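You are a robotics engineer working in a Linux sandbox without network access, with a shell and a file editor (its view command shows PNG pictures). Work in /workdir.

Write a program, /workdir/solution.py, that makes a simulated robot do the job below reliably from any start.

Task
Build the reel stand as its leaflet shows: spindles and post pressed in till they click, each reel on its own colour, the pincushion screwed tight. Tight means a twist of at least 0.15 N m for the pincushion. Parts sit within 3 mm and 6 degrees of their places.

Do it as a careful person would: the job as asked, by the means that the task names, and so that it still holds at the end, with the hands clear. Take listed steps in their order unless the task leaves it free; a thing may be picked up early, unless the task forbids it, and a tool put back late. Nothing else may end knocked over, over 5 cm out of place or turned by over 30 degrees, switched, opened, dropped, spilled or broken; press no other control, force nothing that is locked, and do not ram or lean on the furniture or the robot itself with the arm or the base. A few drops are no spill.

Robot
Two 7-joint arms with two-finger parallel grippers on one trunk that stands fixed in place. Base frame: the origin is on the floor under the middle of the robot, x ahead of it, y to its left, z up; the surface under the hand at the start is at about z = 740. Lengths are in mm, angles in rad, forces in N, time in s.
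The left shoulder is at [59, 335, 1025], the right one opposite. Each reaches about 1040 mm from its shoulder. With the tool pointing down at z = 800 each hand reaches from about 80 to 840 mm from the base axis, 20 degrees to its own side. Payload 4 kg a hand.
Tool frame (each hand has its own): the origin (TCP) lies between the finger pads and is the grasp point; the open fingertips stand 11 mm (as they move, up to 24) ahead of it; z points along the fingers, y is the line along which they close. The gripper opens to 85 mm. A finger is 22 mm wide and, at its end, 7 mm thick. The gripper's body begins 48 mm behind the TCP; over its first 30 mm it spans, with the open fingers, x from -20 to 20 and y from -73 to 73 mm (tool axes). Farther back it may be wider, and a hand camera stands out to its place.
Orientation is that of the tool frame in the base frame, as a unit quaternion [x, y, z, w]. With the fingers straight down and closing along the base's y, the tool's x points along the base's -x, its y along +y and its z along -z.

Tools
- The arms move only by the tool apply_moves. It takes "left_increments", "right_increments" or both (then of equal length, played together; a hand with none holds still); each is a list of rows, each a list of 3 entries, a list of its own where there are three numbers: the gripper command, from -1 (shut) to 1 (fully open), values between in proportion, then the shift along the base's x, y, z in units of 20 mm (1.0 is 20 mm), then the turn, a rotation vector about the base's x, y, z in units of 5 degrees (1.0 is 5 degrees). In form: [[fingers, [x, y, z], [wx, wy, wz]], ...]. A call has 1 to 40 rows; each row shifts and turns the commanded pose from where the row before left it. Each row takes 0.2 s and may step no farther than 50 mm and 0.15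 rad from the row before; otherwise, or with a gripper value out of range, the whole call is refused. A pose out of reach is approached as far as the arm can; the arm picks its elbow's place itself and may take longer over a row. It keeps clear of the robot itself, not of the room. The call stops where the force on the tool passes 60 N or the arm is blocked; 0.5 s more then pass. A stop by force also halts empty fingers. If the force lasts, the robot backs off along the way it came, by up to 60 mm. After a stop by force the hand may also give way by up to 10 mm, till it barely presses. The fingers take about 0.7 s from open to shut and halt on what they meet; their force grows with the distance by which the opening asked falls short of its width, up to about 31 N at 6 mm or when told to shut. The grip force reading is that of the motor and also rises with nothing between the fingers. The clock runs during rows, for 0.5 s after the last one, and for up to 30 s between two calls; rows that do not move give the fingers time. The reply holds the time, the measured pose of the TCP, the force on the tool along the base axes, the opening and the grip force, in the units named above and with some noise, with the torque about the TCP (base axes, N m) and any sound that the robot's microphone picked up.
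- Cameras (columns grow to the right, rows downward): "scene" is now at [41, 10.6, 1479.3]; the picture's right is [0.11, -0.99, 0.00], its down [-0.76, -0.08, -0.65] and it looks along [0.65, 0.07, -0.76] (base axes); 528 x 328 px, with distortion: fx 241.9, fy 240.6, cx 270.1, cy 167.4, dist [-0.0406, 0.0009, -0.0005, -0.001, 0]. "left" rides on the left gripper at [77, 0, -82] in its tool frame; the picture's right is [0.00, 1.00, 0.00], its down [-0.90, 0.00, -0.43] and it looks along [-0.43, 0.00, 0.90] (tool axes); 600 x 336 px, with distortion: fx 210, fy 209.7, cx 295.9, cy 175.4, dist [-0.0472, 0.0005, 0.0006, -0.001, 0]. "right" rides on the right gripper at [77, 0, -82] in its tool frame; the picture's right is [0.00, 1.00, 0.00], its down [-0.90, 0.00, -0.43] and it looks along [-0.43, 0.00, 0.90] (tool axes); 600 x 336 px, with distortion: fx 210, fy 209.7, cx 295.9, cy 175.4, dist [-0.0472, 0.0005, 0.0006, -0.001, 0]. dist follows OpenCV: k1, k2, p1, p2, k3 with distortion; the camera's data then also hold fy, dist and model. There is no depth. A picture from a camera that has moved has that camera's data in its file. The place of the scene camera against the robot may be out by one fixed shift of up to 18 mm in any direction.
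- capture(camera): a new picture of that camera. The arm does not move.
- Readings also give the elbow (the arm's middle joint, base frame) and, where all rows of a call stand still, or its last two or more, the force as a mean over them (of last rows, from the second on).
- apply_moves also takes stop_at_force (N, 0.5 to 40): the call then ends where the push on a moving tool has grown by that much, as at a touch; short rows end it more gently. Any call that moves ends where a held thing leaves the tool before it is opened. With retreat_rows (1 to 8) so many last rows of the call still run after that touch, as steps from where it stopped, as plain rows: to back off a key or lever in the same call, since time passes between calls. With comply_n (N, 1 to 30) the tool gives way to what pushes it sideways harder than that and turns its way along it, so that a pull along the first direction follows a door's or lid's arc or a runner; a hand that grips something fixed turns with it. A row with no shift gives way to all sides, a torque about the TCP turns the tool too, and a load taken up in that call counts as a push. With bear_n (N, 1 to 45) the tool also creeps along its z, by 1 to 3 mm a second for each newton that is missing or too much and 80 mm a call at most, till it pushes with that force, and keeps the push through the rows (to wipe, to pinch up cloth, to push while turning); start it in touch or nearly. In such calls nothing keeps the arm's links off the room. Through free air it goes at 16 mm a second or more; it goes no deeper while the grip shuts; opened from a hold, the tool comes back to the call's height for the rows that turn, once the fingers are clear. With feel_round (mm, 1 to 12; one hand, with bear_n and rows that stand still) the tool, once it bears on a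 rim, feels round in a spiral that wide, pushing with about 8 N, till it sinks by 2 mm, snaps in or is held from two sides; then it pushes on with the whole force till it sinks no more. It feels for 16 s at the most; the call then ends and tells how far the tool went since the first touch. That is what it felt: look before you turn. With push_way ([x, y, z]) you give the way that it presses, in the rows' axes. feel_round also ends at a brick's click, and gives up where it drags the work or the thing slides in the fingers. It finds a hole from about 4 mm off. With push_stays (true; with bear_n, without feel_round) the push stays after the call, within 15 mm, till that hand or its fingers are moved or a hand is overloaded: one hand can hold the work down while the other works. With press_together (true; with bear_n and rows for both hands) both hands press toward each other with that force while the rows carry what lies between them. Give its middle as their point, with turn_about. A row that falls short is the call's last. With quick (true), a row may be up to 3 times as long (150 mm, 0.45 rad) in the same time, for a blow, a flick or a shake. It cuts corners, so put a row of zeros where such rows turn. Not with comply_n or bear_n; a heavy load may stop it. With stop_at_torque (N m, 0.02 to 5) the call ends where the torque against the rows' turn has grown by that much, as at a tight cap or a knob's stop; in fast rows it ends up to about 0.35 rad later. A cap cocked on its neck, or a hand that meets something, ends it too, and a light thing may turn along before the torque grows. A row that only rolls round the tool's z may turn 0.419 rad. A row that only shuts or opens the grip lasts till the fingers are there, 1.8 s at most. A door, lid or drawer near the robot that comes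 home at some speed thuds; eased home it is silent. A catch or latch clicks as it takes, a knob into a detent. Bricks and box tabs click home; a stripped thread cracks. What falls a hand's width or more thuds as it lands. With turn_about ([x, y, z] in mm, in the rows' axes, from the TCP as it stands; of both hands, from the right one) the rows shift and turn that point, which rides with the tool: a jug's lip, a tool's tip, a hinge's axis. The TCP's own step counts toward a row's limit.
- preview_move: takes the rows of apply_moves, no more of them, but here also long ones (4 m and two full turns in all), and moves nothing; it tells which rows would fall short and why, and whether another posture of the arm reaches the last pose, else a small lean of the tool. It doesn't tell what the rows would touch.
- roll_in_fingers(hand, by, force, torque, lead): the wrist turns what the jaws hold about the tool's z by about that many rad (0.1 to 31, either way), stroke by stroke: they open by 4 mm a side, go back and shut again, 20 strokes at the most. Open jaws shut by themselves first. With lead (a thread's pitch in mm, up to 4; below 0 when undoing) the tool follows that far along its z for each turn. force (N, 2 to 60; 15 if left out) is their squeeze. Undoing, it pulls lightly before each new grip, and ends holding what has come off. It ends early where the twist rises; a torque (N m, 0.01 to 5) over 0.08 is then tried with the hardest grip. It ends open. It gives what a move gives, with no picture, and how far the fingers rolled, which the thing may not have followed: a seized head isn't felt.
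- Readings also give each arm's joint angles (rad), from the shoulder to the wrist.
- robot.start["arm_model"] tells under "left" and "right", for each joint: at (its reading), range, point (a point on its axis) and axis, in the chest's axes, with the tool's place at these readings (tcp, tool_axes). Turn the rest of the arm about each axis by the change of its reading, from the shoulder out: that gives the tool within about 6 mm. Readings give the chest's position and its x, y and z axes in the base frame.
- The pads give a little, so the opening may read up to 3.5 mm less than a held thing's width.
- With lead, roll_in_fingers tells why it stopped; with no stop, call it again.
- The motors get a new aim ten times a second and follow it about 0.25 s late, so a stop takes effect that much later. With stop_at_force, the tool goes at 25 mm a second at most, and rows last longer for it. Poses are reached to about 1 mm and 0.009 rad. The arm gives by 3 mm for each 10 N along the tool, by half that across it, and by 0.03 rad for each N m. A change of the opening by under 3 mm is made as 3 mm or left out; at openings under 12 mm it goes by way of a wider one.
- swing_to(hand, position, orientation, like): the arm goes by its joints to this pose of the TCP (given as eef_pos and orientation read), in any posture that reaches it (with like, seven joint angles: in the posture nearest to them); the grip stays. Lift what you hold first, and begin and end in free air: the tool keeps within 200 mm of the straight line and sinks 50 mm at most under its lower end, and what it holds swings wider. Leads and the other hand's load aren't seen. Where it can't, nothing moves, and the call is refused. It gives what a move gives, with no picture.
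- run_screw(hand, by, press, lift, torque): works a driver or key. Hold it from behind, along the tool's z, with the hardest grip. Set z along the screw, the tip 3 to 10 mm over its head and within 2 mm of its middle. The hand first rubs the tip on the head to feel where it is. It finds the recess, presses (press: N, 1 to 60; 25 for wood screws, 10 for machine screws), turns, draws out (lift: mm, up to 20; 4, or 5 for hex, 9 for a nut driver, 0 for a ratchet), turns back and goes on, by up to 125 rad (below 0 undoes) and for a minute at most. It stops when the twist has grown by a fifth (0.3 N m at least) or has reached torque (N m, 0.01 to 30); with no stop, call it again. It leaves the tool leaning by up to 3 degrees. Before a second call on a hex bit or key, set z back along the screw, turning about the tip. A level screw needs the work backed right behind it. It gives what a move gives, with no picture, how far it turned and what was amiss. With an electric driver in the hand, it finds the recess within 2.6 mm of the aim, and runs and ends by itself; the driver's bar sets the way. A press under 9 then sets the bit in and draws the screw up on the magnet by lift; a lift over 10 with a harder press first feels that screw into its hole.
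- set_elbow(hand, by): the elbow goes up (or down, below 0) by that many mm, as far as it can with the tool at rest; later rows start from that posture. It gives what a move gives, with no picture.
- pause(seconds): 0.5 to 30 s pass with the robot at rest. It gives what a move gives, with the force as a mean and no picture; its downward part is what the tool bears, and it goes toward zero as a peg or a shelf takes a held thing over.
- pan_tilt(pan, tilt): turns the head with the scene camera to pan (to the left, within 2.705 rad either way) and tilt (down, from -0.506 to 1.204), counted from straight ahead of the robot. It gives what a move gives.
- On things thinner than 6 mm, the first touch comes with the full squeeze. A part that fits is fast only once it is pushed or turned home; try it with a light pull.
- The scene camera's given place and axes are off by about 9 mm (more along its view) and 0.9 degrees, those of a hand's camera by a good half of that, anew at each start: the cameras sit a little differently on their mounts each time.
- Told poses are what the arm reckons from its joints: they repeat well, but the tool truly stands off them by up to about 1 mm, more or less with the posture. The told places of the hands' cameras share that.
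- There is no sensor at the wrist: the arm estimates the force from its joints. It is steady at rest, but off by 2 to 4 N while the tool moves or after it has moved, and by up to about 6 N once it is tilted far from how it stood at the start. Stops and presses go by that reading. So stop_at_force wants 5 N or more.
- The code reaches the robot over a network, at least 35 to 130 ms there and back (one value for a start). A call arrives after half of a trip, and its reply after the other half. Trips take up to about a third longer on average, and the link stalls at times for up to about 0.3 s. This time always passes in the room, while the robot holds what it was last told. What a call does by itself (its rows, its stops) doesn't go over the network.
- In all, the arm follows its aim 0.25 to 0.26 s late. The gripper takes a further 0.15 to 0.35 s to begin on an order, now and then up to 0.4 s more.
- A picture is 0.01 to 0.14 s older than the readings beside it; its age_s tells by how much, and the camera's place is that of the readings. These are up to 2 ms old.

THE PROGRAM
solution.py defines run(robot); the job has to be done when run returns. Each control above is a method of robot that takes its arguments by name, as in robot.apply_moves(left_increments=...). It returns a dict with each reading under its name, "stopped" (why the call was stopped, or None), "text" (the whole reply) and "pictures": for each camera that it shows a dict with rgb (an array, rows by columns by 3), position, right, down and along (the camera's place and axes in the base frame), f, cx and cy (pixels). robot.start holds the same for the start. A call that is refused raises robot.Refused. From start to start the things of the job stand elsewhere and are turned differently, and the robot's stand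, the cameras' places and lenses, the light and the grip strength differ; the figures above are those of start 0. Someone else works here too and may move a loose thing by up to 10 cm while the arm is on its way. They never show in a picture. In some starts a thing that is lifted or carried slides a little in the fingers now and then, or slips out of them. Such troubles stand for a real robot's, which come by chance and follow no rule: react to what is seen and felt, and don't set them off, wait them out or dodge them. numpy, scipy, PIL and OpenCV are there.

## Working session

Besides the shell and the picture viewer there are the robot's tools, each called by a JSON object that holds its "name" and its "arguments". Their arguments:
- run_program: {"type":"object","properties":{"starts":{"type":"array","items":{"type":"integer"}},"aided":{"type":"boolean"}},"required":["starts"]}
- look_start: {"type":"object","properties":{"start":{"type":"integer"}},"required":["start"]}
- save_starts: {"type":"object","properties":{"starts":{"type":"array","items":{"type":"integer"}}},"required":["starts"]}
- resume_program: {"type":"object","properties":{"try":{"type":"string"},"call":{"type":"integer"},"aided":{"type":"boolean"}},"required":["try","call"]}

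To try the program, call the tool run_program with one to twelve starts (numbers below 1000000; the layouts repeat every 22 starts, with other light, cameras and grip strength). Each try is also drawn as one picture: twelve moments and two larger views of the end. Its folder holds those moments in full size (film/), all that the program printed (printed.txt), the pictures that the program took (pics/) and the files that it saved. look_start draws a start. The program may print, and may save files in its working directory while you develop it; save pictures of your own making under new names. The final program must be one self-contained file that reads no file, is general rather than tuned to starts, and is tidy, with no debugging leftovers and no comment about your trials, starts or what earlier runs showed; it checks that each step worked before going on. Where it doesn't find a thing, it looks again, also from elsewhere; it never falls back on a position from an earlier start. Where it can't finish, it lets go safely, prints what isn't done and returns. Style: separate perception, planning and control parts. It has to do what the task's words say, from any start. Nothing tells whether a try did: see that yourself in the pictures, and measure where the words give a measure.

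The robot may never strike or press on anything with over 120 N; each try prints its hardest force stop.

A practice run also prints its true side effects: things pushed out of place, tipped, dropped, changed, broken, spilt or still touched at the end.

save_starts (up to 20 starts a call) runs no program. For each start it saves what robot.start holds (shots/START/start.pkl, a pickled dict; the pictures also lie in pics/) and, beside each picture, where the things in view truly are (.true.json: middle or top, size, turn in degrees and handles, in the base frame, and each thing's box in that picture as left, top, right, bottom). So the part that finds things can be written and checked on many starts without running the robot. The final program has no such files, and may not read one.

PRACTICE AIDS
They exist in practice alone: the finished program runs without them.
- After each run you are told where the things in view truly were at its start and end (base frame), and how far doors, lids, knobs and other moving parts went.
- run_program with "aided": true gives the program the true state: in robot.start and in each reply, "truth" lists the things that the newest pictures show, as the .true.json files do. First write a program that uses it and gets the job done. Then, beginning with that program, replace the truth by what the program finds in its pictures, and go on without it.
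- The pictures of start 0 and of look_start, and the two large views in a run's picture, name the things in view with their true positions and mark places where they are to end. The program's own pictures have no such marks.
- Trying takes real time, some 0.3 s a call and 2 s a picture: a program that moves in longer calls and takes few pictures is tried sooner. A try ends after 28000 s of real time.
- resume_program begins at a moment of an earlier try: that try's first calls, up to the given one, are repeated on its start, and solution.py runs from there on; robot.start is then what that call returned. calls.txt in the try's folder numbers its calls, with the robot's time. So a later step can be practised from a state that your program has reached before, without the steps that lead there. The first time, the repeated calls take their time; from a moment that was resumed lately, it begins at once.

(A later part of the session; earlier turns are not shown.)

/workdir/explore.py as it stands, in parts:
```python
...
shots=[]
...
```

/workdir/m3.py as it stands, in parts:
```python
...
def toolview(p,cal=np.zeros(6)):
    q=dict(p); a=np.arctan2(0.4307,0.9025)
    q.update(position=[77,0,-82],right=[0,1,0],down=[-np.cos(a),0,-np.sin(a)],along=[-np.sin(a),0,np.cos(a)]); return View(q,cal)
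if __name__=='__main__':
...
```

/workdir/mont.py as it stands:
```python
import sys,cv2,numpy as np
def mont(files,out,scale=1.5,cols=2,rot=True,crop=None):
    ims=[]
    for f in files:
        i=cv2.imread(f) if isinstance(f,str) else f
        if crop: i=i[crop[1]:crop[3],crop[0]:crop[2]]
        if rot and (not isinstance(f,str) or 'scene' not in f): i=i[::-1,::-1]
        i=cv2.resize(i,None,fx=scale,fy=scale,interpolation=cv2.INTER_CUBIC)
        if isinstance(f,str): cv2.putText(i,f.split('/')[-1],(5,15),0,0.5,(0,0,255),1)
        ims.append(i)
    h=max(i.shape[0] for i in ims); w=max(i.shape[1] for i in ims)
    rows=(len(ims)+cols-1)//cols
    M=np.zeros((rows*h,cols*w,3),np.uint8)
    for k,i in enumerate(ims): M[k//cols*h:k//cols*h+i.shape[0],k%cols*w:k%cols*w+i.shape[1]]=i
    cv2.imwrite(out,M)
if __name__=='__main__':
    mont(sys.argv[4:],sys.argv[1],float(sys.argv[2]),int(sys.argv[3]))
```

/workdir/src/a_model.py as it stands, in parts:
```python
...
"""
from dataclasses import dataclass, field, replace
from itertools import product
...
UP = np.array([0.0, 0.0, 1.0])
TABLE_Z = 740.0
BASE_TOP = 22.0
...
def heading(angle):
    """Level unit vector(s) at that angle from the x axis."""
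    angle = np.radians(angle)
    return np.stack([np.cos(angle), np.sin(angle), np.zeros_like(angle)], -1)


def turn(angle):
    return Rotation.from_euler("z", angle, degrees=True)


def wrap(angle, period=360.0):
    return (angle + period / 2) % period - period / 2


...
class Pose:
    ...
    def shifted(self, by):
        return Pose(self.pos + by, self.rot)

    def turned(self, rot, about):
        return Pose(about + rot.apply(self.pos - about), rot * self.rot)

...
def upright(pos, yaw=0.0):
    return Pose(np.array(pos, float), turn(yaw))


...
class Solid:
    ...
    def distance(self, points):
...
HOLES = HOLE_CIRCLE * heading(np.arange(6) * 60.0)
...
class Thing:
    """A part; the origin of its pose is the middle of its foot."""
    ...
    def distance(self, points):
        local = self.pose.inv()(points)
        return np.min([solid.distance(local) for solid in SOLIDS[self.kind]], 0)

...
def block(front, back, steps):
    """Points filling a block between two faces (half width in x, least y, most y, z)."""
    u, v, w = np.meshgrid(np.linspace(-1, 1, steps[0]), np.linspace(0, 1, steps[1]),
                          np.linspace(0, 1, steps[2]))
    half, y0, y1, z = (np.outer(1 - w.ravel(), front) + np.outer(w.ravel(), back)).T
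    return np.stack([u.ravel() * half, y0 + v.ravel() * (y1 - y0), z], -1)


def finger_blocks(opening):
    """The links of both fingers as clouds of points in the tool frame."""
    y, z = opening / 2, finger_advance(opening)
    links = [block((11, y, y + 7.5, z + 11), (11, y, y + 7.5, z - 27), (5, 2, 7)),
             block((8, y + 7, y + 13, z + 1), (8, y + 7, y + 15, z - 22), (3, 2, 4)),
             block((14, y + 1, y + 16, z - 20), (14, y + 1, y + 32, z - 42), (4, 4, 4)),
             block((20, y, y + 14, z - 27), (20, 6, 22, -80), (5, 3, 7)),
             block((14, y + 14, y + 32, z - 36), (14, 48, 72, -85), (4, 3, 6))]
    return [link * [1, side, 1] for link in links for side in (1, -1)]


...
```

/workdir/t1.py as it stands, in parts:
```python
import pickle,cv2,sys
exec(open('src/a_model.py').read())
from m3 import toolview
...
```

View /workdir/v/a.png

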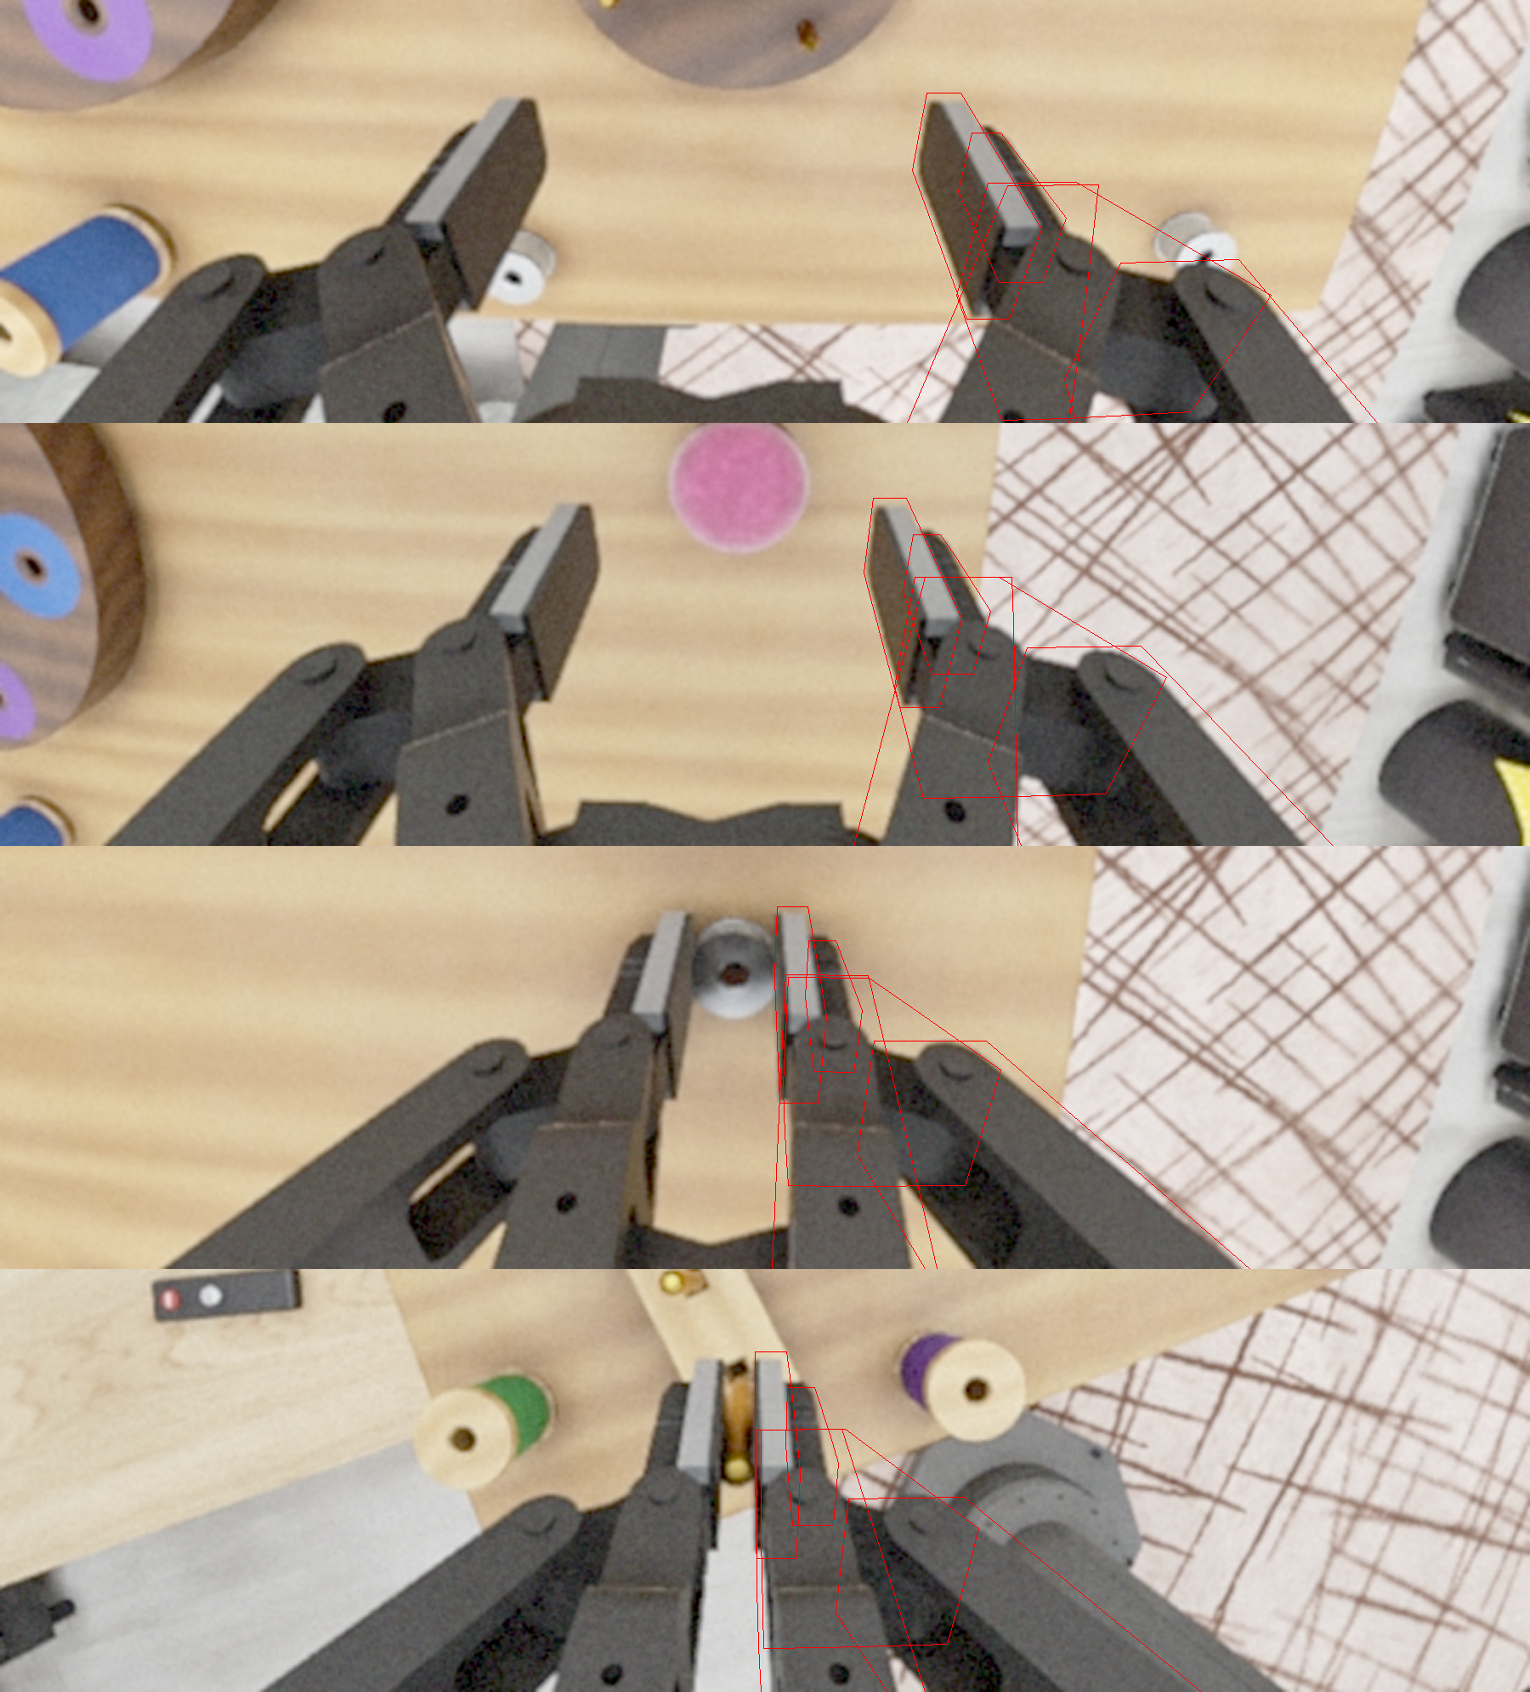

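```bash
cd /workdir && python - <<'E'
s=open('src/a_model.py').read()
s=s.replace("block((14, y + 1, y + 16, z - 20), (14, y + 1, y + 32, z - 42), (4, 4, 4))","block((14, y + 1, y + 16, z - 26), (14, y + 1, y + 32, z - 42), (4, 4, 3))")
s=s.replace("block((20, y, y + 14, z - 27), (20, 6, 22, -80), (5, 3, 7))","block((20, y + 1, y + 14, z - 30), (20, 7, 22, -80), (5, 3, 7))")
open('src/a_model.py','w').write(s)
E
cat > src/b_view.py <<'E'
# ======================================================================================
# Perception: pictures, edges and the fitting of outlines
# ======================================================================================

WOOD = np.array([0.75, 0.57, 0.34])
CHANNELS = {
    "any": lambda rgb: rgb,
    "light": lambda rgb: rgb.mean(-1, keepdims=True),
    "dark": lambda rgb: -rgb.mean(-1, keepdims=True),
    "blue": lambda rgb: rgb[..., 2:],
    "vivid": lambda rgb: np.ptp(rgb, axis=-1, keepdims=True),
}


class View:
    """A hand camera's picture with the pose of the tool that carried it."""

    def __init__(self, picture, tool, opening, mount):
        self.tool, self.opening = tool, opening
        axes = np.array([picture["right"], picture["down"], picture["along"]], float).T
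        self.told = Pose(np.array(picture["position"], float), Rotation.from_matrix(axes))
        self.focal = np.array([picture["f"], picture.get("fy", picture["f"])])
        self.centre = np.array([picture["cx"], picture["cy"]])
        self.dist = np.array(picture.get("dist", np.zeros(5)), float)
        self.rgb = cv2.GaussianBlur(np.asarray(picture["rgb"], np.float32) / 255, (0, 0), 0.6)
        self.set_mount(mount)
        self.balance()

    def set_mount(self, mount):
        """Corrects the camera's told pose by a shift and a turn in its own axes."""
        self.camera = self.told * Pose(mount[:3], Rotation.from_rotvec(mount[3:]))
        self.axes = self.camera.rot.as_matrix()
        self._free = None

    @property
    def free(self):
        """1 where the picture isn't covered by the fingers, else 0."""
        if self._free is None:
            self._free = np.ones(self.rgb.shape[:2], np.float32)
            for link in finger_blocks(self.opening):
                hull = cv2.convexHull(self.project(self.tool(link)).round().astype(np.int32))
                cv2.fillConvexPoly(self._free, hull, 0)
            self._free[[0, 1, -2, -1]] = self._free[:, [0, 1, -2, -1]] = 0
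        return self._free

    def balance(self):
        """Takes out exposure and colour cast by the wood of the table."""
        pixels = self.project(plane(np.arange(520, 840, 5), np.arange(-450, 450, 5), TABLE_Z))
        rgb = self.sample(pixels)[self.sample(pixels, self.free) > 0.5] + 1e-3
        green, blue = rgb[:, 1] / rgb[:, 0], rgb[:, 2] / rgb[:, 0]
        wood = rgb[(abs(green - 0.76) < 0.14) & (abs(blue - 0.45) < 0.17) & (rgb[:, 0] > 0.35)]
        if len(wood) > 100:
            self.rgb *= (WOOD / np.median(wood, 0)).astype(np.float32)

    def project(self, points):
        local = (points - self.camera.pos) @ self.axes
        depth = np.maximum(local[..., 2], 1)
        x, y = local[..., 0] / depth, local[..., 1] / depth
        r2 = np.minimum(x * x + y * y, 5)
        k1, k2, p1, p2, k3 = self.dist
        gain = 1 + r2 * (k1 + r2 * (k2 + r2 * k3))
        bent = np.stack([x * gain + 2 * p1 * x * y + p2 * (r2 + 2 * x * x),
                         y * gain + 2 * p2 * x * y + p1 * (r2 + 2 * y * y)], -1)
        return bent * self.focal + self.centre

    def sample(self, pixels, image=None):
        image = self.rgb if image is None else image
        pixels = np.clip(pixels, -9, 9999).astype(np.float32)
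        grid = pixels if pixels.ndim == 3 else pixels.reshape(-1, 1, 2)
        values = cv2.remap(image, grid, None, cv2.INTER_LINEAR)
        return values.reshape(pixels.shape[:-1] + image.shape[2:])

    def shows(self, points, things=()):
        """Which of the points are in the picture and behind neither a finger nor a thing."""
        seen = self.sample(self.project(points), self.free) > 0.9
        sight = self.camera.pos - points
        sight /= np.linalg.norm(sight, axis=-1, keepdims=True)
        rays = points[:, None] + sight[:, None] * (1.5 * 1.22 ** np.arange(25))[:, None]
        for thing in things:
            if np.linalg.norm(rays[..., :2] - thing.pose.pos[:2], axis=-1).min() < thing.radius:
                seen &= thing.distance(rays).min(1) > -0.15
        return seen


def plane(xs, ys, z):
    return np.stack(np.broadcast_arrays(xs[:, None], ys[None, :], z), -1).astype(float)


@dataclass
class Edge:
    """Points along an outline. Seen from above, the channel is higher to the left of it."""
    points: np.ndarray
    tangents: np.ndarray
    channel: str = "any"
    reach: float = np.inf


def circle(radius, z, channel="any", at=(0, 0, 0), count=36):
    angles = np.arange(count) * 360.0 / count
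    points = np.add(at, radius * heading(angles) + z * UP)
    return Edge(points, heading(angles + 90), channel, radius)


def line(start, end, channel="any", count=8):
    start, span = np.array(start, float), np.subtract(end, start)
    points = start + np.linspace(0.12, 0.88, count)[:, None] * span
    return Edge(points, np.tile(span / np.linalg.norm(span), (count, 1)), channel)


def corners(half, z):
    return np.array([[1, -1, 0], [1, 1, 0], [-1, 1, 0], [-1, -1, 0]]) * half + z * UP


def square(half, z, channel="any", count=8):
    ends = corners(half, z)
    return [line(ends[k - 1], ends[k], channel, count) for k in range(4)]


def uprights(half, low, high, count=10):
    return [line(a, b, count=count) for a, b in zip(corners(half, low), corners(half, high))]


def in_sight(view, edges, pose, things):
    """The stretches of the edges that the view shows."""
    seen = view.shows(pose(np.vstack([edge.points for edge in edges])), things)
    parts = np.split(seen, np.cumsum([len(edge.points) for edge in edges])[:-1])
    return [replace(edge, points=edge.points[part], tangents=edge.tangents[part])
            for edge, part in zip(edges, parts) if part.any()]


def normals(view, points, tangents):
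    """Pixels of the points and the directions, in the picture, to the right of the edge."""
    pixels = view.project(points)
    along = view.project(points + 0.1 * tangents) - pixels
    along /= np.linalg.norm(along, axis=-1, keepdims=True) + 1e-9
    return pixels, np.stack([-along[..., 1], along[..., 0]], -1)


def contrast(view, pixels, across, channel):
    """The step in the channel across an edge at these pixels."""
    step = CHANNELS[channel](view.sample(pixels - across)) \
        - CHANNELS[channel](view.sample(pixels + across))
    return np.linalg.norm(step, axis=-1) / np.sqrt(3) if channel == "any" else step[..., 0]


def trace(view, edges, pose, reach):
    """Finds each edge point in the picture, up to reach mm across the edge."""
    found = []
    for edge in edges:
        points = pose(edge.points)
        pixels, across = normals(view, points, pose.rot.apply(edge.tangents))
        scale = view.focal[0] / np.linalg.norm(points.mean(0) - view.camera.pos)
        span = max(1.5, min(reach, edge.reach) * scale)
        steps = np.arange(-np.ceil(2 * span), np.ceil(2 * span) + 1) / 2
        probes = pixels[:, None] + across[:, None] * steps[:, None]
        strength = contrast(view, probes, across[:, None], edge.channel)
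        left, mid, right = strength[:, :-2], strength[:, 1:-1], strength[:, 2:]
        peaks = np.where((mid >= left) & (mid > right), np.maximum(mid, 0), 0)
        best = (peaks * np.exp(-0.7 * (steps[1:-1] / span) ** 2)).argmax(1)
        left, mid, right, peak = (a[np.arange(len(best)), best] for a in (left, mid, right, peaks))
        shift = 0.25 * (right - left) / np.maximum(2 * mid - left - right, 1e-6)
        offset = steps[1:-1][best] + np.clip(shift, -0.25, 0.25)
        found.append((edge.points, pixels + across * offset[:, None], across,
                      np.clip((peak - 0.012) / 0.06, 0, 1)))
    return [np.concatenate(column) for column in zip(*found)]


def play(shift=(0, 0, 0), swing=(0, 0, 0), axes=Rotation.identity()):
    """The ways a pose may be off: expected shifts and turns along and about the axes."""
    ways = np.kron(np.eye(2), axes.as_matrix().T) * np.r_[shift, np.radians(swing)][:, None]
    return ways[ways.any(1)]


def fit(views, edges, pose, ways, reach, things=(), kind=None, pivot=None):
    """Moves a pose till its edges lie on those in the views.

    Gives the pose and the share of the visible edge points that were met.
    """
    pivot = pose.pos if pivot is None else pivot

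    def moved(x):
        twist = x @ ways
        return pose.turned(Rotation.from_rotvec(twist[3:]), pivot).shifted(twist[:3])

    def misses(x, traces):
        now = moved(x)
        return np.concatenate([((view.project(now(points)) - pixels) * across).sum(1)
                               for view, (points, pixels, across, _) in traces])

    x = np.zeros(len(ways))
    for span, spread in ((reach, 2.0), (reach / 2, 1.0), (reach / 4, 0.6), (0, 0.5)):
        now = moved(x)
        hiding = list(things) + ([Thing(kind, now)] if kind else [])
        seen = [(view, in_sight(view, edges, now, hiding)) for view in views]
        traces = [(view, trace(view, part, now, span)) for view, part in seen if part]
        if sum(len(found[0]) for _, found in traces) < 8:
            return pose, 0.0
        strength = np.concatenate([found[3] for _, found in traces])
        for _ in range(5):
            miss = misses(x, traces)
            slope = np.stack([misses(x + 1e-3 * e, traces) - miss for e in np.eye(len(x))], 1) * 1e3
            weight = strength / (1 + (miss / spread) ** 2) / spread ** 2
            x = x - np.linalg.solve(slope.T * weight @ slope + np.eye(len(x)),
                                    slope.T * weight @ miss + x)
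    return moved(x), float(np.mean(strength * (abs(misses(x, traces)) < 1)))


def edge_scores(views, edges, pose, shifts, things=(), kind=None):
    """How well the edges meet the views for each of many shifts of the pose."""
    total, count = np.zeros(len(shifts)), 0
    hiding = list(things) + ([Thing(kind, pose)] if kind else [])
    for view in views:
        for edge in in_sight(view, edges, pose, hiding):
            points = pose(edge.points) + shifts[:, None]
            pixels, across = normals(view, points, pose.rot.apply(edge.tangents))
            total += np.clip(contrast(view, pixels, across, edge.channel), -0.1, 0.1).sum(1)
            count += len(edge.points)
    return 10 * total / max(count, 8)


def around(reach, step=1.0):
    """Level shifts on a grid."""
    steps = np.arange(-reach, reach + step / 2, step)
    return plane(steps, steps, 0).reshape(-1, 3)


E
cat > src/c_find.py <<'E'
# ======================================================================================
# Perception: the base and the cameras' mounts
# ======================================================================================

RING = [circle(21.3, BASE_TOP, "vivid", count=32)]
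STRIP_Y = (44.1, 49.3)
STRIP_END = 10.0


class Chart:
    """A level grid over a part of the table on which views are laid out and compared."""

    def __init__(self, low=(440, -640), high=(900, 640), step=2.0):
        self.step = step
        self.xs, self.ys = (np.arange(a, b, step) for a, b in zip(low, high))

    def lay(self, view, z, image=None):
        """The picture as it falls on the level z, and where it is valid."""
        pixels = view.project(plane(self.xs, self.ys, z))
        return view.sample(pixels, image), view.sample(pixels, view.free)

    def ring_mean(self, values, valid, inner, outer):
        """The mean over a ring round each cell, and the share of the ring that is valid."""
        steps = np.arange(-np.ceil(outer / self.step), np.ceil(outer / self.step) + 1)
        radius = np.hypot(*np.meshgrid(steps, steps)) * self.step
        kernel = ((radius >= inner) & (radius <= outer)).astype(np.float32)
        share, total = (cv2.filter2D(a, -1, kernel / kernel.sum(), borderType=cv2.BORDER_CONSTANT)
                        for a in (valid, values * valid))
        return total / np.maximum(share, 0.05), share

    def peaks(self, score, least, apart):
        """Places and scores of the highest cells, the best first."""
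        score, found = score.copy(), []
        while score.max() > least and len(found) < 20:
            i, j = np.unravel_index(score.argmax(), score.shape)
            found.append((np.array([self.xs[i], self.ys[j], TABLE_Z]), float(score[i, j])))
            score[np.hypot(self.xs[:, None] - self.xs[i], self.ys - self.ys[j]) < apart] = -np.inf
        return found


def spot_base(view):
    """A rough pose of the base by its six vivid rings, or None."""
    chart = Chart(step=3.0)
    rgb, valid = chart.lay(view, TABLE_Z + BASE_TOP)
    vivid = np.ptp(rgb, axis=-1)
    inside, share = chart.ring_mean(vivid, valid, 8, 18)
    rings = np.clip(inside - chart.ring_mean(vivid, valid, 24, 29)[0], -0.1, 0.2) * (share > 0.7)
    best, pose = 0.09, None
    for yaw in range(0, 60, 3):
        steps = (turn(yaw).apply(HOLES)[:, :2] / chart.step).round().astype(int)
        score = np.mean([np.roll(rings, -step, (0, 1)) for step in steps], 0)
        for place, best in chart.peaks(score, best, np.inf):
            pose = upright(place, yaw)
    return pose


def ring_pixels(view, base):
    """The middles of the rings that the view shows whole, by their number."""
    found = {}
    for k, place in enumerate(base(HOLES)):
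        if view.shows(place + RING[0].points).mean() > 0.8:
            pose, met = fit([view], RING, upright(place), play((9, 9, 9)), 9)
            if met > 0.75:
                found[k] = view.project(pose(BASE_TOP * UP))
    return found


def finger_pixels(views):
    """Where the ends of the open fingers' grey strips lie in the picture, as (point, pixel)."""
    view = views[0]
    steady = copy(view)
    steady.rgb = np.median([each.rgb for each in views], 0)
    steady._free = np.ones_like(view.free)
    found = []
    for side in (1, -1):
        y0, y1 = sorted(side * np.array(STRIP_Y))
        edges = [line((11, y0, -25), (11, y0, 6), "light", 14),
                 line((11, y1, -2), (11, y1, -25), "light", 14),
                 line((11, y0, STRIP_END), (11, y1, STRIP_END), count=5)]
        shifts = view.tool.rot.apply(around(12, 0.5)[:, [2, 0, 1]])
        start = view.tool.shifted(shifts[edge_scores([steady], edges, view.tool, shifts).argmax()])
        pose, met = fit([steady], edges, start, play((0, 3, 3), axes=view.tool.rot), 2)
        point = np.array([11, (y0 + y1) / 2, STRIP_END])
        if met > 0.7:
            found += [(p, view.project(pose(p))) for p in (point, point * [1, 1, -2])]
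    return found


E
sed -i 's/^from dataclasses import/from copy import copy\nfrom dataclasses import/' src/a_model.py
cat > dev.py <<'E'
import pickle,cv2,sys,glob,time
for f in sorted(glob.glob('/workdir/src/[a-z]_*.py')): exec(compile(open(f).read(),f,'exec'))
from mont import mont
np.set_printoptions(suppress=True,precision=2,linewidth=170)
def mk(p,mount=np.zeros(6)):
    v=View(p,Pose(np.array(p['tcp'],float),Rotation.from_quat(p['quat'])),p['width'],mount); v.tag=p['tag']; v.truth=p.get('truth'); v.cam=p['cam']; return v
def draw(v,items,k=4,half=None,centre=None,gamma=0.8,text=''):
    """items: list of (edges,pose,things)"""
    pts=[]
    for edges,pose,things in items:
        e=in_sight(v,edges,pose,things)
        if e: pts.append(v.project(pose(np.vstack([x.points for x in e]))))
    pts=np.vstack(pts) if pts else np.zeros((0,2))
    if centre is None: centre=(pts.min(0)+pts.max(0))/2 if len(pts) else np.array([300,170])
    if half is None: half=200//k
    o=np.round(centre-half).astype(int)
    pad=cv2.copyMakeBorder(v.rgb,400,400,400,400,cv2.BORDER_CONSTANT)
    o=np.clip(o,-400,[600,336])
    im=pad[o[1]+400:o[1]+400+2*half,o[0]+400:o[0]+400+2*half]
    im=(255*np.clip(im,0,1)**gamma).astype(np.uint8)[:,:,::-1]
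    im=cv2.resize(im,None,fx=k,fy=k,interpolation=cv2.INTER_CUBIC)
    for q in (pts-o+0.5)*k-0.5: cv2.circle(im,tuple(np.round(q).astype(int).tolist()),1,(255,255,0),-1)
    cv2.putText(im,text,(3,12),0,0.45,(0,0,255),1)
    return im
E
cat > t2.py <<'E'
exec(open('dev.py').read())
ims=[];D=[]
for st in range(1,7):
    S=pickle.load(open(f'runs/012_start{st}/shots.pkl','rb'))
    for cam in ('right','left'):
        V=[mk(p) for p in S if p['cam']==cam and p['tag'] in('s1','s2','s3','cal')]
        t=time.time()
        B=[spot_base(v) for v in V]
        tb=[x for x in V[0].truth+V[3].truth if 'base' in x['name']][0]
        print(st,cam,tb['centre'],tb['yaw']%60,[None if b is None else (*b.pos[:2].astype(int).tolist(),round(b.yaw)) for b in B],round(time.time()-t,2))
        R=[ring_pixels(v,upright(b.pos,B[3].yaw+wrap(b.yaw-B[3].yaw,60))) if b else {} for v,b in zip(V,B)]
        F=finger_pixels(V)
        print('   ',[len(r) for r in R],[f[1] for f in F],round(time.time()-t,2))
        D.append((st,cam,R,F,tb,B[3]))
        im=cv2.resize((255*np.clip(np.median([v.rgb for v in V],0),0,1)[195:275,150:450,::-1]).astype(np.uint8),None,fx=3,fy=3,interpolation=cv2.INTER_CUBIC)
        for f in F: cv2.circle(im,tuple(((f[1]-[150,195]+0.5)*3-0.5).round().astype(int).tolist()),2,(0,0,255),-1)
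        ims.append(im)
pickle.dump(D,open('calobs.pkl','wb'))
mont(ims,'v/a.png',0.9,2,rot=False)
E
python t2.py
```

```text
1 right [700.0, 0.0, 758.0] 30.0 [(698, -1, 30), (695, -1, 30), (698, -1, 30), (698, -1, 30), (698, -1, 30), (701, 2, 30)] 0.24
    [6, 5, 6, 6, 6, 6] [] 0.61
1 left [700.0, 0.0, 758.0] 30.0 [(701, 5, 30), (701, 5, 30), (701, 2, 30), (698, 2, 30), (701, 2, 27), (701, 2, 30)] 0.22
    [6, 6, 6, 6, 6, 6] [] 0.62
2 right [704.0, -73.0, 758.0] 34.0 [(707, -73, 36), (707, -70, 36), (707, -73, 36), (704, -76, 36), (710, -73, 36), (710, -70, 36)] 0.21
    [6, 5, 6, 6, 6, 6] [] 0.56
2 left [704.0, -73.0, 758.0] 34.0 [(707, -79, 36), (704, -82, 36), (707, -73, 36), (707, -67, 36), (704, -67, 36), (704, -67, 36)] 0.21
    [6, 6, 6, 6, 6, 6] [] 0.54
3 right [706.0, -1.0, 758.0] 33.0 [(704, 2, 33), (707, 2, 33), (704, 5, 33), (707, 8, 33), (704, 5, 33), (701, 2, 33)] 0.21
    [6, 6, 6, 6, 6, 6] [] 0.58
3 left [706.0, -1.0, 758.0] 33.0 [(710, 2, 33), (710, 2, 33), (710, 2, 33), (707, -1, 33), (710, 2, 33), (710, 5, 33)] 0.21
    [6, 6, 6, 6, 6, 6] [] 0.54
4 right [728.0, -97.0, 758.0] 30.0 [(728, -97, 33), (728, -100, 33), (731, -97, 30), (731, -97, 30), (728, -97, 33), (728, -97, 30)] 0.21
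    [6, 5, 6, 6, 6, 6] [] 0.54
4 left [728.0, -97.0, 758.0] 30.0 [(728, -106, 30), (728, -100, 30), (731, -100, 30), (728, -100, 30), (731, -97, 30), (728, -94, 30)] 0.2
    [5, 6, 6, 6, 6, 6] [] 0.52
5 right [719.0, 14.0, 758.0] 37.0 [(719, 5, 36), (722, 8, 36), (719, 8, 36), (713, 11, 36), (719, 8, 36), (725, 8, 36)] 0.2
    [6, 6, 6, 6, 6, 6] [] 0.54
5 left [719.0, 14.0, 758.0] 37.0 [(719, 17, 36), (719, 17, 36), (722, 14, 36), (722, 11, 36), (722, 14, 36), (722, 17, 36)] 0.2
    [6, 6, 6, 6, 6, 6] [] 0.53
6 right [691.0, 108.0, 758.0] 47.0 [(698, 110, 48), (695, 110, 48), (695, 107, 48), (695, 107, 45), (695, 107, 48), (695, 110, 48)] 0.2
    [4, 4, 6, 6, 6, 6] [] 0.51
6 left [691.0, 108.0, 758.0] 47.0 [(686, 116, 48), (686, 113, 48), (686, 113, 48), (692, 116, 48), (686, 113, 48), (683, 110, 48)] 0.2
    [6, 4, 6, 6, 6, 6] [] 0.51
```

View /workdir/v/a.png

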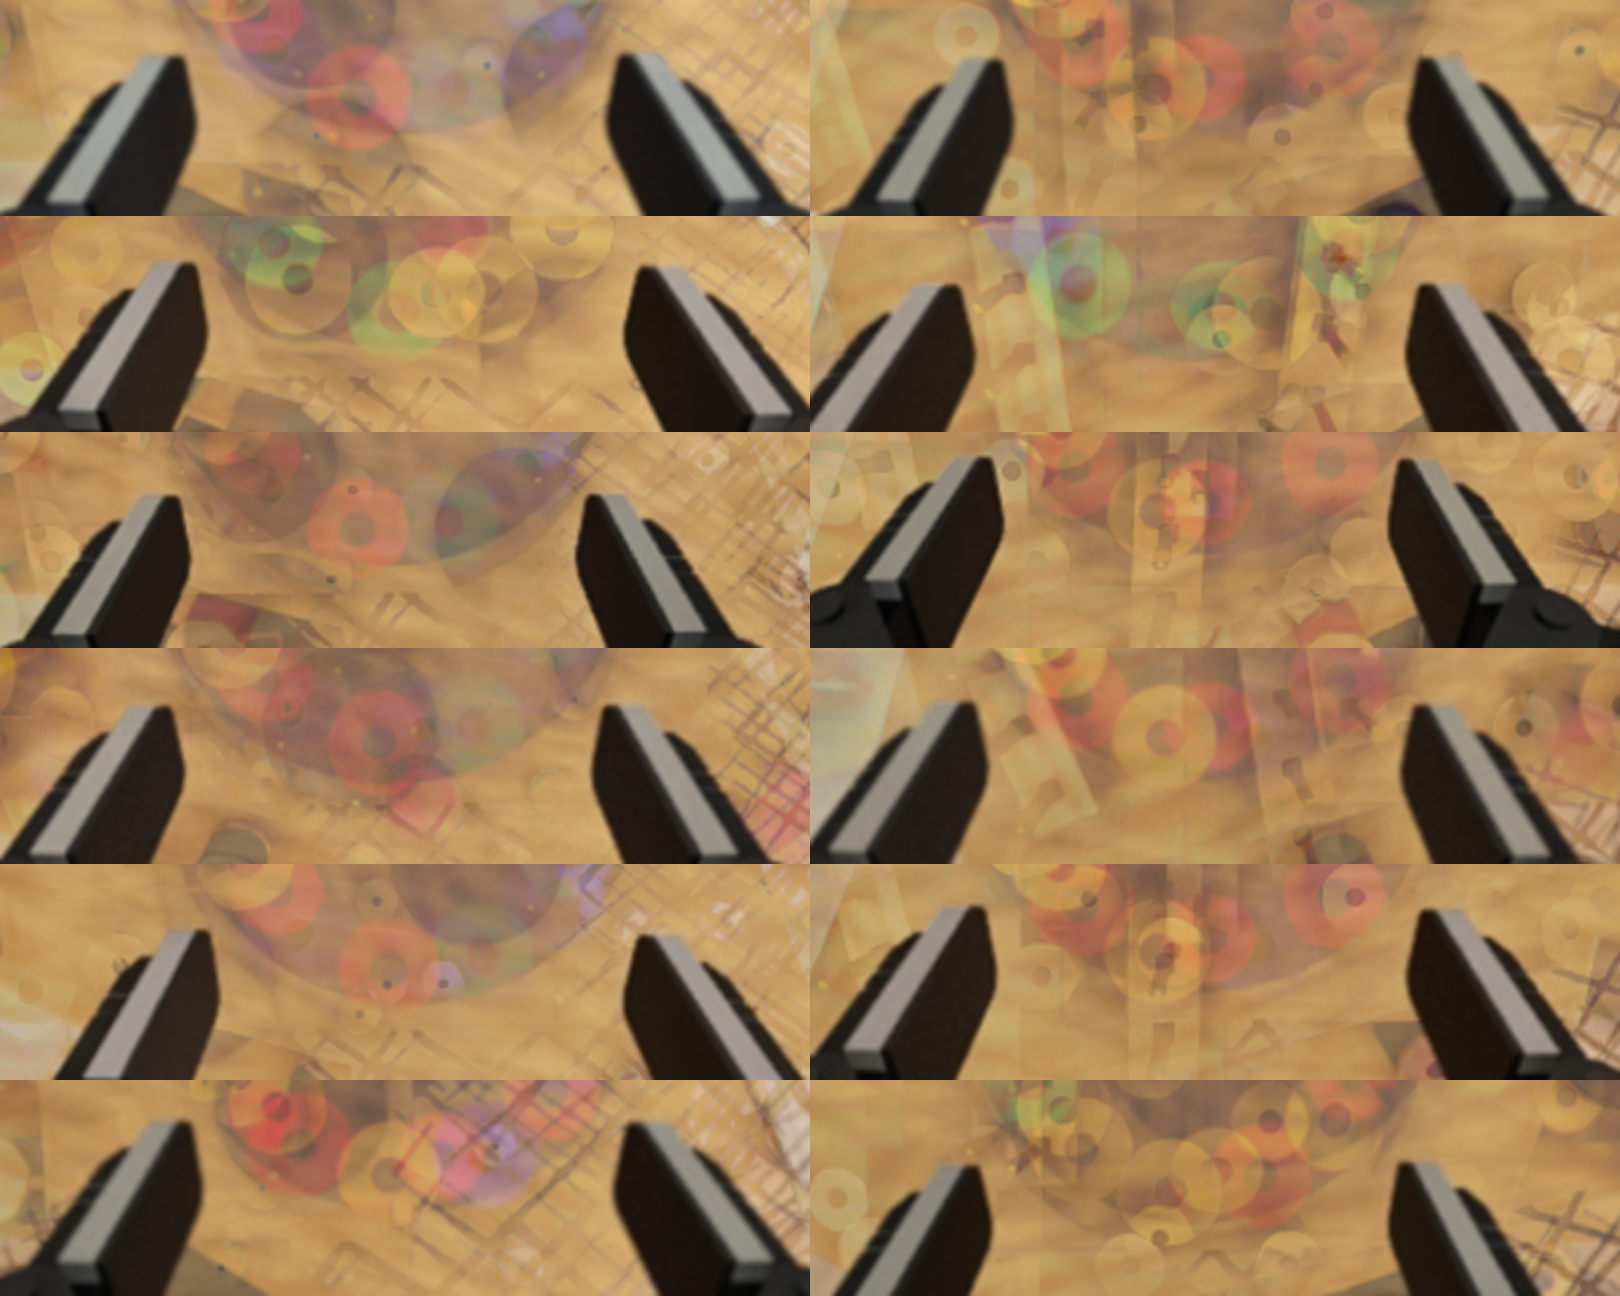

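```bash
cd /workdir && python - <<'E'
s=open('src/c_find.py').read()
i=s.index('def finger_pixels')
s=s[:i]+'''def finger_pixels(views):
    """The ends of the open fingers' grey strips: pairs of a tool point and its pixel."""
    view = copy(views[0])
    view.rgb = np.median([each.rgb for each in views], 0)
    view._free = np.ones_like(view.free)
    found = []
    for side in (1, -1):
        (y0, y1), (z0, z1) = sorted(side * np.array(STRIP_Y)), STRIP_Z
        edges = [line((11, y0, 0), (11, y0, z0), "light", 14),
                 line((11, y1, z0), (11, y1, 0), "light", 14),
                 line((11, y0, z0), (11, y1, z0), "light", 5),
                 line((11, y1, z1), (11, y0, z1), "any", 5)]
        shifts = view.tool.rot.apply(around(14, 0.5)[:, [2, 0, 1]])
        start = view.tool.shifted(shifts[edge_scores([view], edges, view.tool, shifts).argmax()])
        pose, met = fit([view], edges, start, play((3, 3, 3), axes=view.tool.rot), 2)
        if met > 0.7:
            ends = [np.array([11, (y0 + y1) / 2, z]) for z in STRIP_Z]
            found += [(end, view.project(pose(end))) for end in ends]
    return found


def calibrate(views, base):
    """Finds a camera's mount from its views of the rings and of its own fingers.

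    Gives the mount, the base's pose and the remaining error in pixels.
    """
    rings = [(view, ring_pixels(view, base)) for view in views]
    rings = [(view, found) for view, found in rings if len(found) >= 3]
    fingers = finger_pixels(views)

    def misses(x):
        for view in views:
            view.set_mount(x[:6])
        middles = upright(x[6:9], x[9])(HOLES + BASE_TOP * UP)
        slack = x[10:].reshape(-1, 3)
        seen = [view.project(middles[k] + off) - pixel
                for (view, found), off in zip(rings, slack) for k, pixel in found.items()]
        seen += [views[0].project(views[0].tool(point)) - pixel for point, pixel in fingers]
        return np.r_[np.ravel(seen) / 0.2, x[:3] / 6, x[3:6] / 0.015, slack.ravel() / 0.6,
                     (x[8] - TABLE_Z) / 3]

    start = np.r_[np.zeros(6), base.pos, base.yaw, np.zeros(3 * len(rings))]
    x = least_squares(misses, start, x_scale="jac").x
    x = least_squares(misses, x, x_scale="jac", loss="soft_l1", f_scale=2).x
    count = 2 * sum(len(found) for _, found in rings)
    error = 0.2 * np.sqrt(np.mean(misses(x)[:count] ** 2)) if len(rings) >= 3 else np.inf
    return x[:6], upright(x[6:9], x[9]), error


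'''
s=s.replace("STRIP_END = 10.0","STRIP_Z = (-27.0, 10.0)")
open('src/c_find.py','w').write(s)
E
cat > t2.py <<'E'
exec(open('dev.py').read())
ims=[];M={};FF=[]
fp=finger_pixels
for st in range(1,7):
    S=pickle.load(open(f'runs/012_start{st}/shots.pkl','rb'))
    for cam in ('right','left'):
        V=[mk(p) for p in S if p['cam']==cam and p['tag'] in('s1','s2','s3','cal')]
        t=time.time()
        b=spot_base(V[4]); tb=[x for x in V[0].truth+V[3].truth if 'base' in x['name']][0]
        F=fp(V)
        finger_pixels=lambda v:[]
        m0,b0,e0=calibrate(V,b)
        v=V[0]; Q=[]
        for pt,px in F:
            r=least_squares(lambda q:v.project(v.tool([11,*q]))-px,pt[1:]); Q.append(r.x)
        FF.append(np.ravel(Q))
        finger_pixels=fp
        for v in V: v.set_mount(np.zeros(6))
        m,b1,e=calibrate(V,b); M[st,cam]=m
        print(st,cam,len(F),m0[:3],np.degrees(m0[3:]),b0.pos-[*tb['centre'][:2],740],'%.2f'%e0,'|',m[:3],np.degrees(m[3:]),b1.pos-[*tb['centre'][:2],740],'%.2f'%e,'%.1fs'%(time.time()-t))
FF=np.array(FF); print(FF, FF.mean(0),FF.std(0))
pickle.dump(M,open('mounts.pkl','wb'))
E
python t2.py
```

```text
1 right 4 [-0.71  1.61  2.64] [ 0.36 -0.18  0.12] [-1.67  0.53 -0.05] 0.05 | [-2.68 -0.01  3.39] [ 0.34 -0.21 -0.85] [-3.4   2.84 -0.64] 0.06 1.1s
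1 left 4 [-0.98 -0.14 -1.98] [-0.19 -0.01  0.17] [-1.03  0.85 -0.26] 0.05 | [-0.21 -2.99  0.39] [-0.42 -0.03  0.16] [ 0.24 -0.08 -2.72] 0.07 1.2s
2 right 4 [-3.87  2.87  4.37] [ 0.18 -0.19 -0.38] [-1.1   3.14  0.2 ] 0.05 | [-2.37  3.03  4.09] [ 0.33 -0.26 -0.37] [-0.3   2.27  0.68] 0.06 1.1s
2 left 4 [3.53 1.26 8.92] [ 0.64 -0.12  0.35] [ 0.06  1.81 -0.05] 0.10 | [3.65 1.4  7.69] [ 0.81 -0.16  0.21] [0.7  1.71 1.25] 0.11 1.0s
3 right 4 [ 2.04 -1.97 -3.87] [ 0.01  0.39 -0.01] [ 0.29  1.1  -0.34] 0.04 | [ 2.74 -1.2  -5.14] [0.01 0.35 0.01] [-0.2   0.49  1.  ] 0.04 1.0s
3 left 4 [ 3.27  6.18 -4.8 ] [ 0.26 -0.48 -0.06] [-0.42 -0.1  -0.07] 0.05 | [ 2.32  6.93 -6.21] [ 0.4  -0.45 -0.12] [-0.08  0.62  1.43] 0.06 1.1s
4 right 4 [ 3.02 -0.49  1.95] [-0.37 -0.45  0.08] [ 0.   -1.58  0.39] 0.04 | [ 0.84 -0.29  1.64] [-0.35 -0.31  0.18] [-0.18 -0.38  0.47] 0.05 1.0s
4 left 4 [2.61 1.17 3.61] [-0.41 -0.15 -0.34] [-1.45 -0.5  -0.1 ] 0.04 | [1.81 0.02 3.46] [-0.42 -0.08 -0.24] [-0.72 -0.51  0.22] 0.05 1.0s
5 right 4 [-5.48 -1.48  1.25] [ 0.44 -0.11 -0.81] [ 0.33 -1.12 -0.56] 0.08 | [-6.64 -1.93  1.69] [ 0.31 -0.03  0.26] [ 1.77 -0.89 -1.31] 0.10 1.0s
5 left 4 [-0.26  3.4   3.15] [-0.11  0.39 -0.48] [-0.09 -0.52 -0.01] 0.05 | [-1.4   2.38  2.16] [-0.08  0.43 -0.51] [1.24 0.04 1.04] 0.05 1.0s
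6 right 4 [-2.33  4.74  2.61] [ 0.6   0.26 -0.16] [ 1.4  -1.48 -0.31] 0.08 | [-4.36  5.76  1.82] [ 0.73  0.32 -0.23] [ 0.43 -0.22  0.41] 0.09 1.0s
6 left 4 [ 3.57 -4.1  -1.38] [0.24 0.06 0.48] [-0.27  0.08 -0.58] 0.06 | [ 2.54 -5.39 -1.88] [0.01 0.11 0.48] [-0.07  0.73 -0.07] 0.08 1.0s
[[ 46.35 -31.08  46.45   5.63 -44.86 -28.29 -45.1    9.02]
 [ 44.98 -31.31  44.93   5.55 -46.56 -31.19 -46.43   5.56]
 [ 45.32 -26.77  45.21   7.51 -48.05 -26.77 -48.32   8.06]
 [ 46.14 -26.48  46.44   8.24 -46.59 -26.06 -46.88   8.94]
 [ 46.09 -25.47  46.32  12.01 -47.42 -25.49 -47.2   11.93]
 [ 47.55 -25.52  47.39   9.18 -45.91 -25.25 -46.32   9.86]
 [ 48.9  -26.48  48.49  10.6  -44.65 -26.74 -44.71  10.05]
 [ 46.88 -28.14  46.52   8.35 -45.01 -28.23 -44.99   6.07]
 [ 49.21 -25.9   49.14  11.34 -44.15 -29.19 -44.62   8.09]
 [ 46.72 -27.7   46.76   6.26 -44.72 -27.51 -44.58   6.26]
 [ 49.02 -25.43  49.42   9.32 -45.21 -25.33 -45.37   9.86]
 [ 46.91 -27.83  47.18  10.14 -44.79 -28.01 -44.73  10.35]] [ 47.01 -27.34  47.02   8.68 -45.66 -27.34 -45.77   8.67] [1.35 1.94 1.34 2.07 1.18 1.7  1.18 1.86]
```

```bash
cd /workdir && cat > t3.py <<'E'
exec(open('dev.py').read())
fp=finger_pixels; finger_pixels=lambda v:[]
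def fedges(g):
    yi,yo,zt,yp,zp,xb=g; E=[]
    for s in (1,-1):
        def L(a,b,ch,n):
            a=np.array(a,float)*[1,s,1]; b=np.array(b,float)*[1,s,1]
            return line(*((a,b) if s>0 else (b,a)),ch,n)
        E+=[L((11,yi,6),(11,yi,-25),'light',12),L((11,yo,-25),(11,yo,-2),'light',10),L((11,yo,zt),(11,yi,zt),'blue',5),
            L((10,yp,zp),(-11,yp,zp),'dark',8),L((xb,yp,8),(xb,yp,-22),'dark',10)]
    return E
g=np.array([43.8,49.1,9.5,42.5,10,-11.])
VV=[]
for st in range(1,7):
    S=pickle.load(open(f'runs/012_start{st}/shots.pkl','rb'))
    for cam in ('right','left'):
        V=[mk(p) for p in S if p['cam']==cam and p['tag'] in('s1','s2','s3','cal')]
        calibrate(V,spot_base(V[4])); v=copy(V[0]); v.rgb=np.median([x.rgb for x in V],0); v._free=np.ones_like(v.free); VV.append(v)
for it in range(3):
    T=[];D=[]
    for v in VV:
        E=fedges(g); sh=v.tool.rot.apply(around(6,0.5)[:,[2,0,1]]); s0=v.tool.shifted(sh[edge_scores([v],E,v.tool,sh).argmax()])
        p,met=fit([v],E,s0,play((3,3,3),(0,0,0.3),axes=v.tool.rot),2.5); T.append((v,p,trace(v,E,p,1.2))); D.append([*(v.tool.inv()*p).pos,met])
    D=np.array(D)
    def res(x):
        P=np.vstack([e.points for e in fedges(x[:6])]); r=[]
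        for k,(v,p,(pts,px,n,w)) in enumerate(T): r.append(((v.project(p(P+x[6+3*k:9+3*k]))-px)*n).sum(1)*w)
        d=x[6:].reshape(-1,3)+D[:,:3]
        return np.r_[np.concatenate(r)/0.2,d.mean(0)*30]
    f=least_squares(res,np.r_[g,np.zeros(36)],loss='soft_l1'); g=f.x[:6]; print(g,D.mean(0),D.std(0),np.std(f.fun)*0.2)
print(D)
mont([draw(v,[(fedges(g),p,[])],k=6,half=40,centre=v.project(p([0,s*45,-8]))) for v,p,_ in T[:4] for s in(-1,1)],'v/a.png',0.8,4,rot=False)
E
python t3.py
```

```text
[ 43.74  48.98   8.49  42.32  10.14 -10.51] [-0.09  0.6   0.48  0.9 ] [0.73 1.12 0.64 0.01] 0.2147342093946919
[ 43.74  48.98   7.68  42.39  10.27 -10.67] [-0.02  0.6  -0.15  0.94] [0.72 1.13 0.65 0.03] 0.2702929841629603
[ 43.74  48.98   7.59  42.33  10.14 -10.53] [-0.    0.6  -0.03  0.96] [0.73 1.11 0.68 0.02] 0.26703018391671357
[[-0.96  0.6  -0.82  0.97]
 [-0.89 -0.76 -0.75  0.92]
 [ 0.46 -1.49 -0.39  0.98]
 [ 0.16 -0.15  0.67  0.98]
 [ 0.6  -0.64  1.1   0.96]
 [ 0.54  0.71  1.04  0.96]
 [ 0.49  1.96 -0.15  0.98]
 [-0.63  0.81 -0.91  0.96]
 [ 0.49  2.24  0.31  0.95]
 [-0.86  0.98  0.    0.94]
 [ 1.29  1.83  0.21  0.95]
 [-0.69  1.06 -0.62  0.94]]
```

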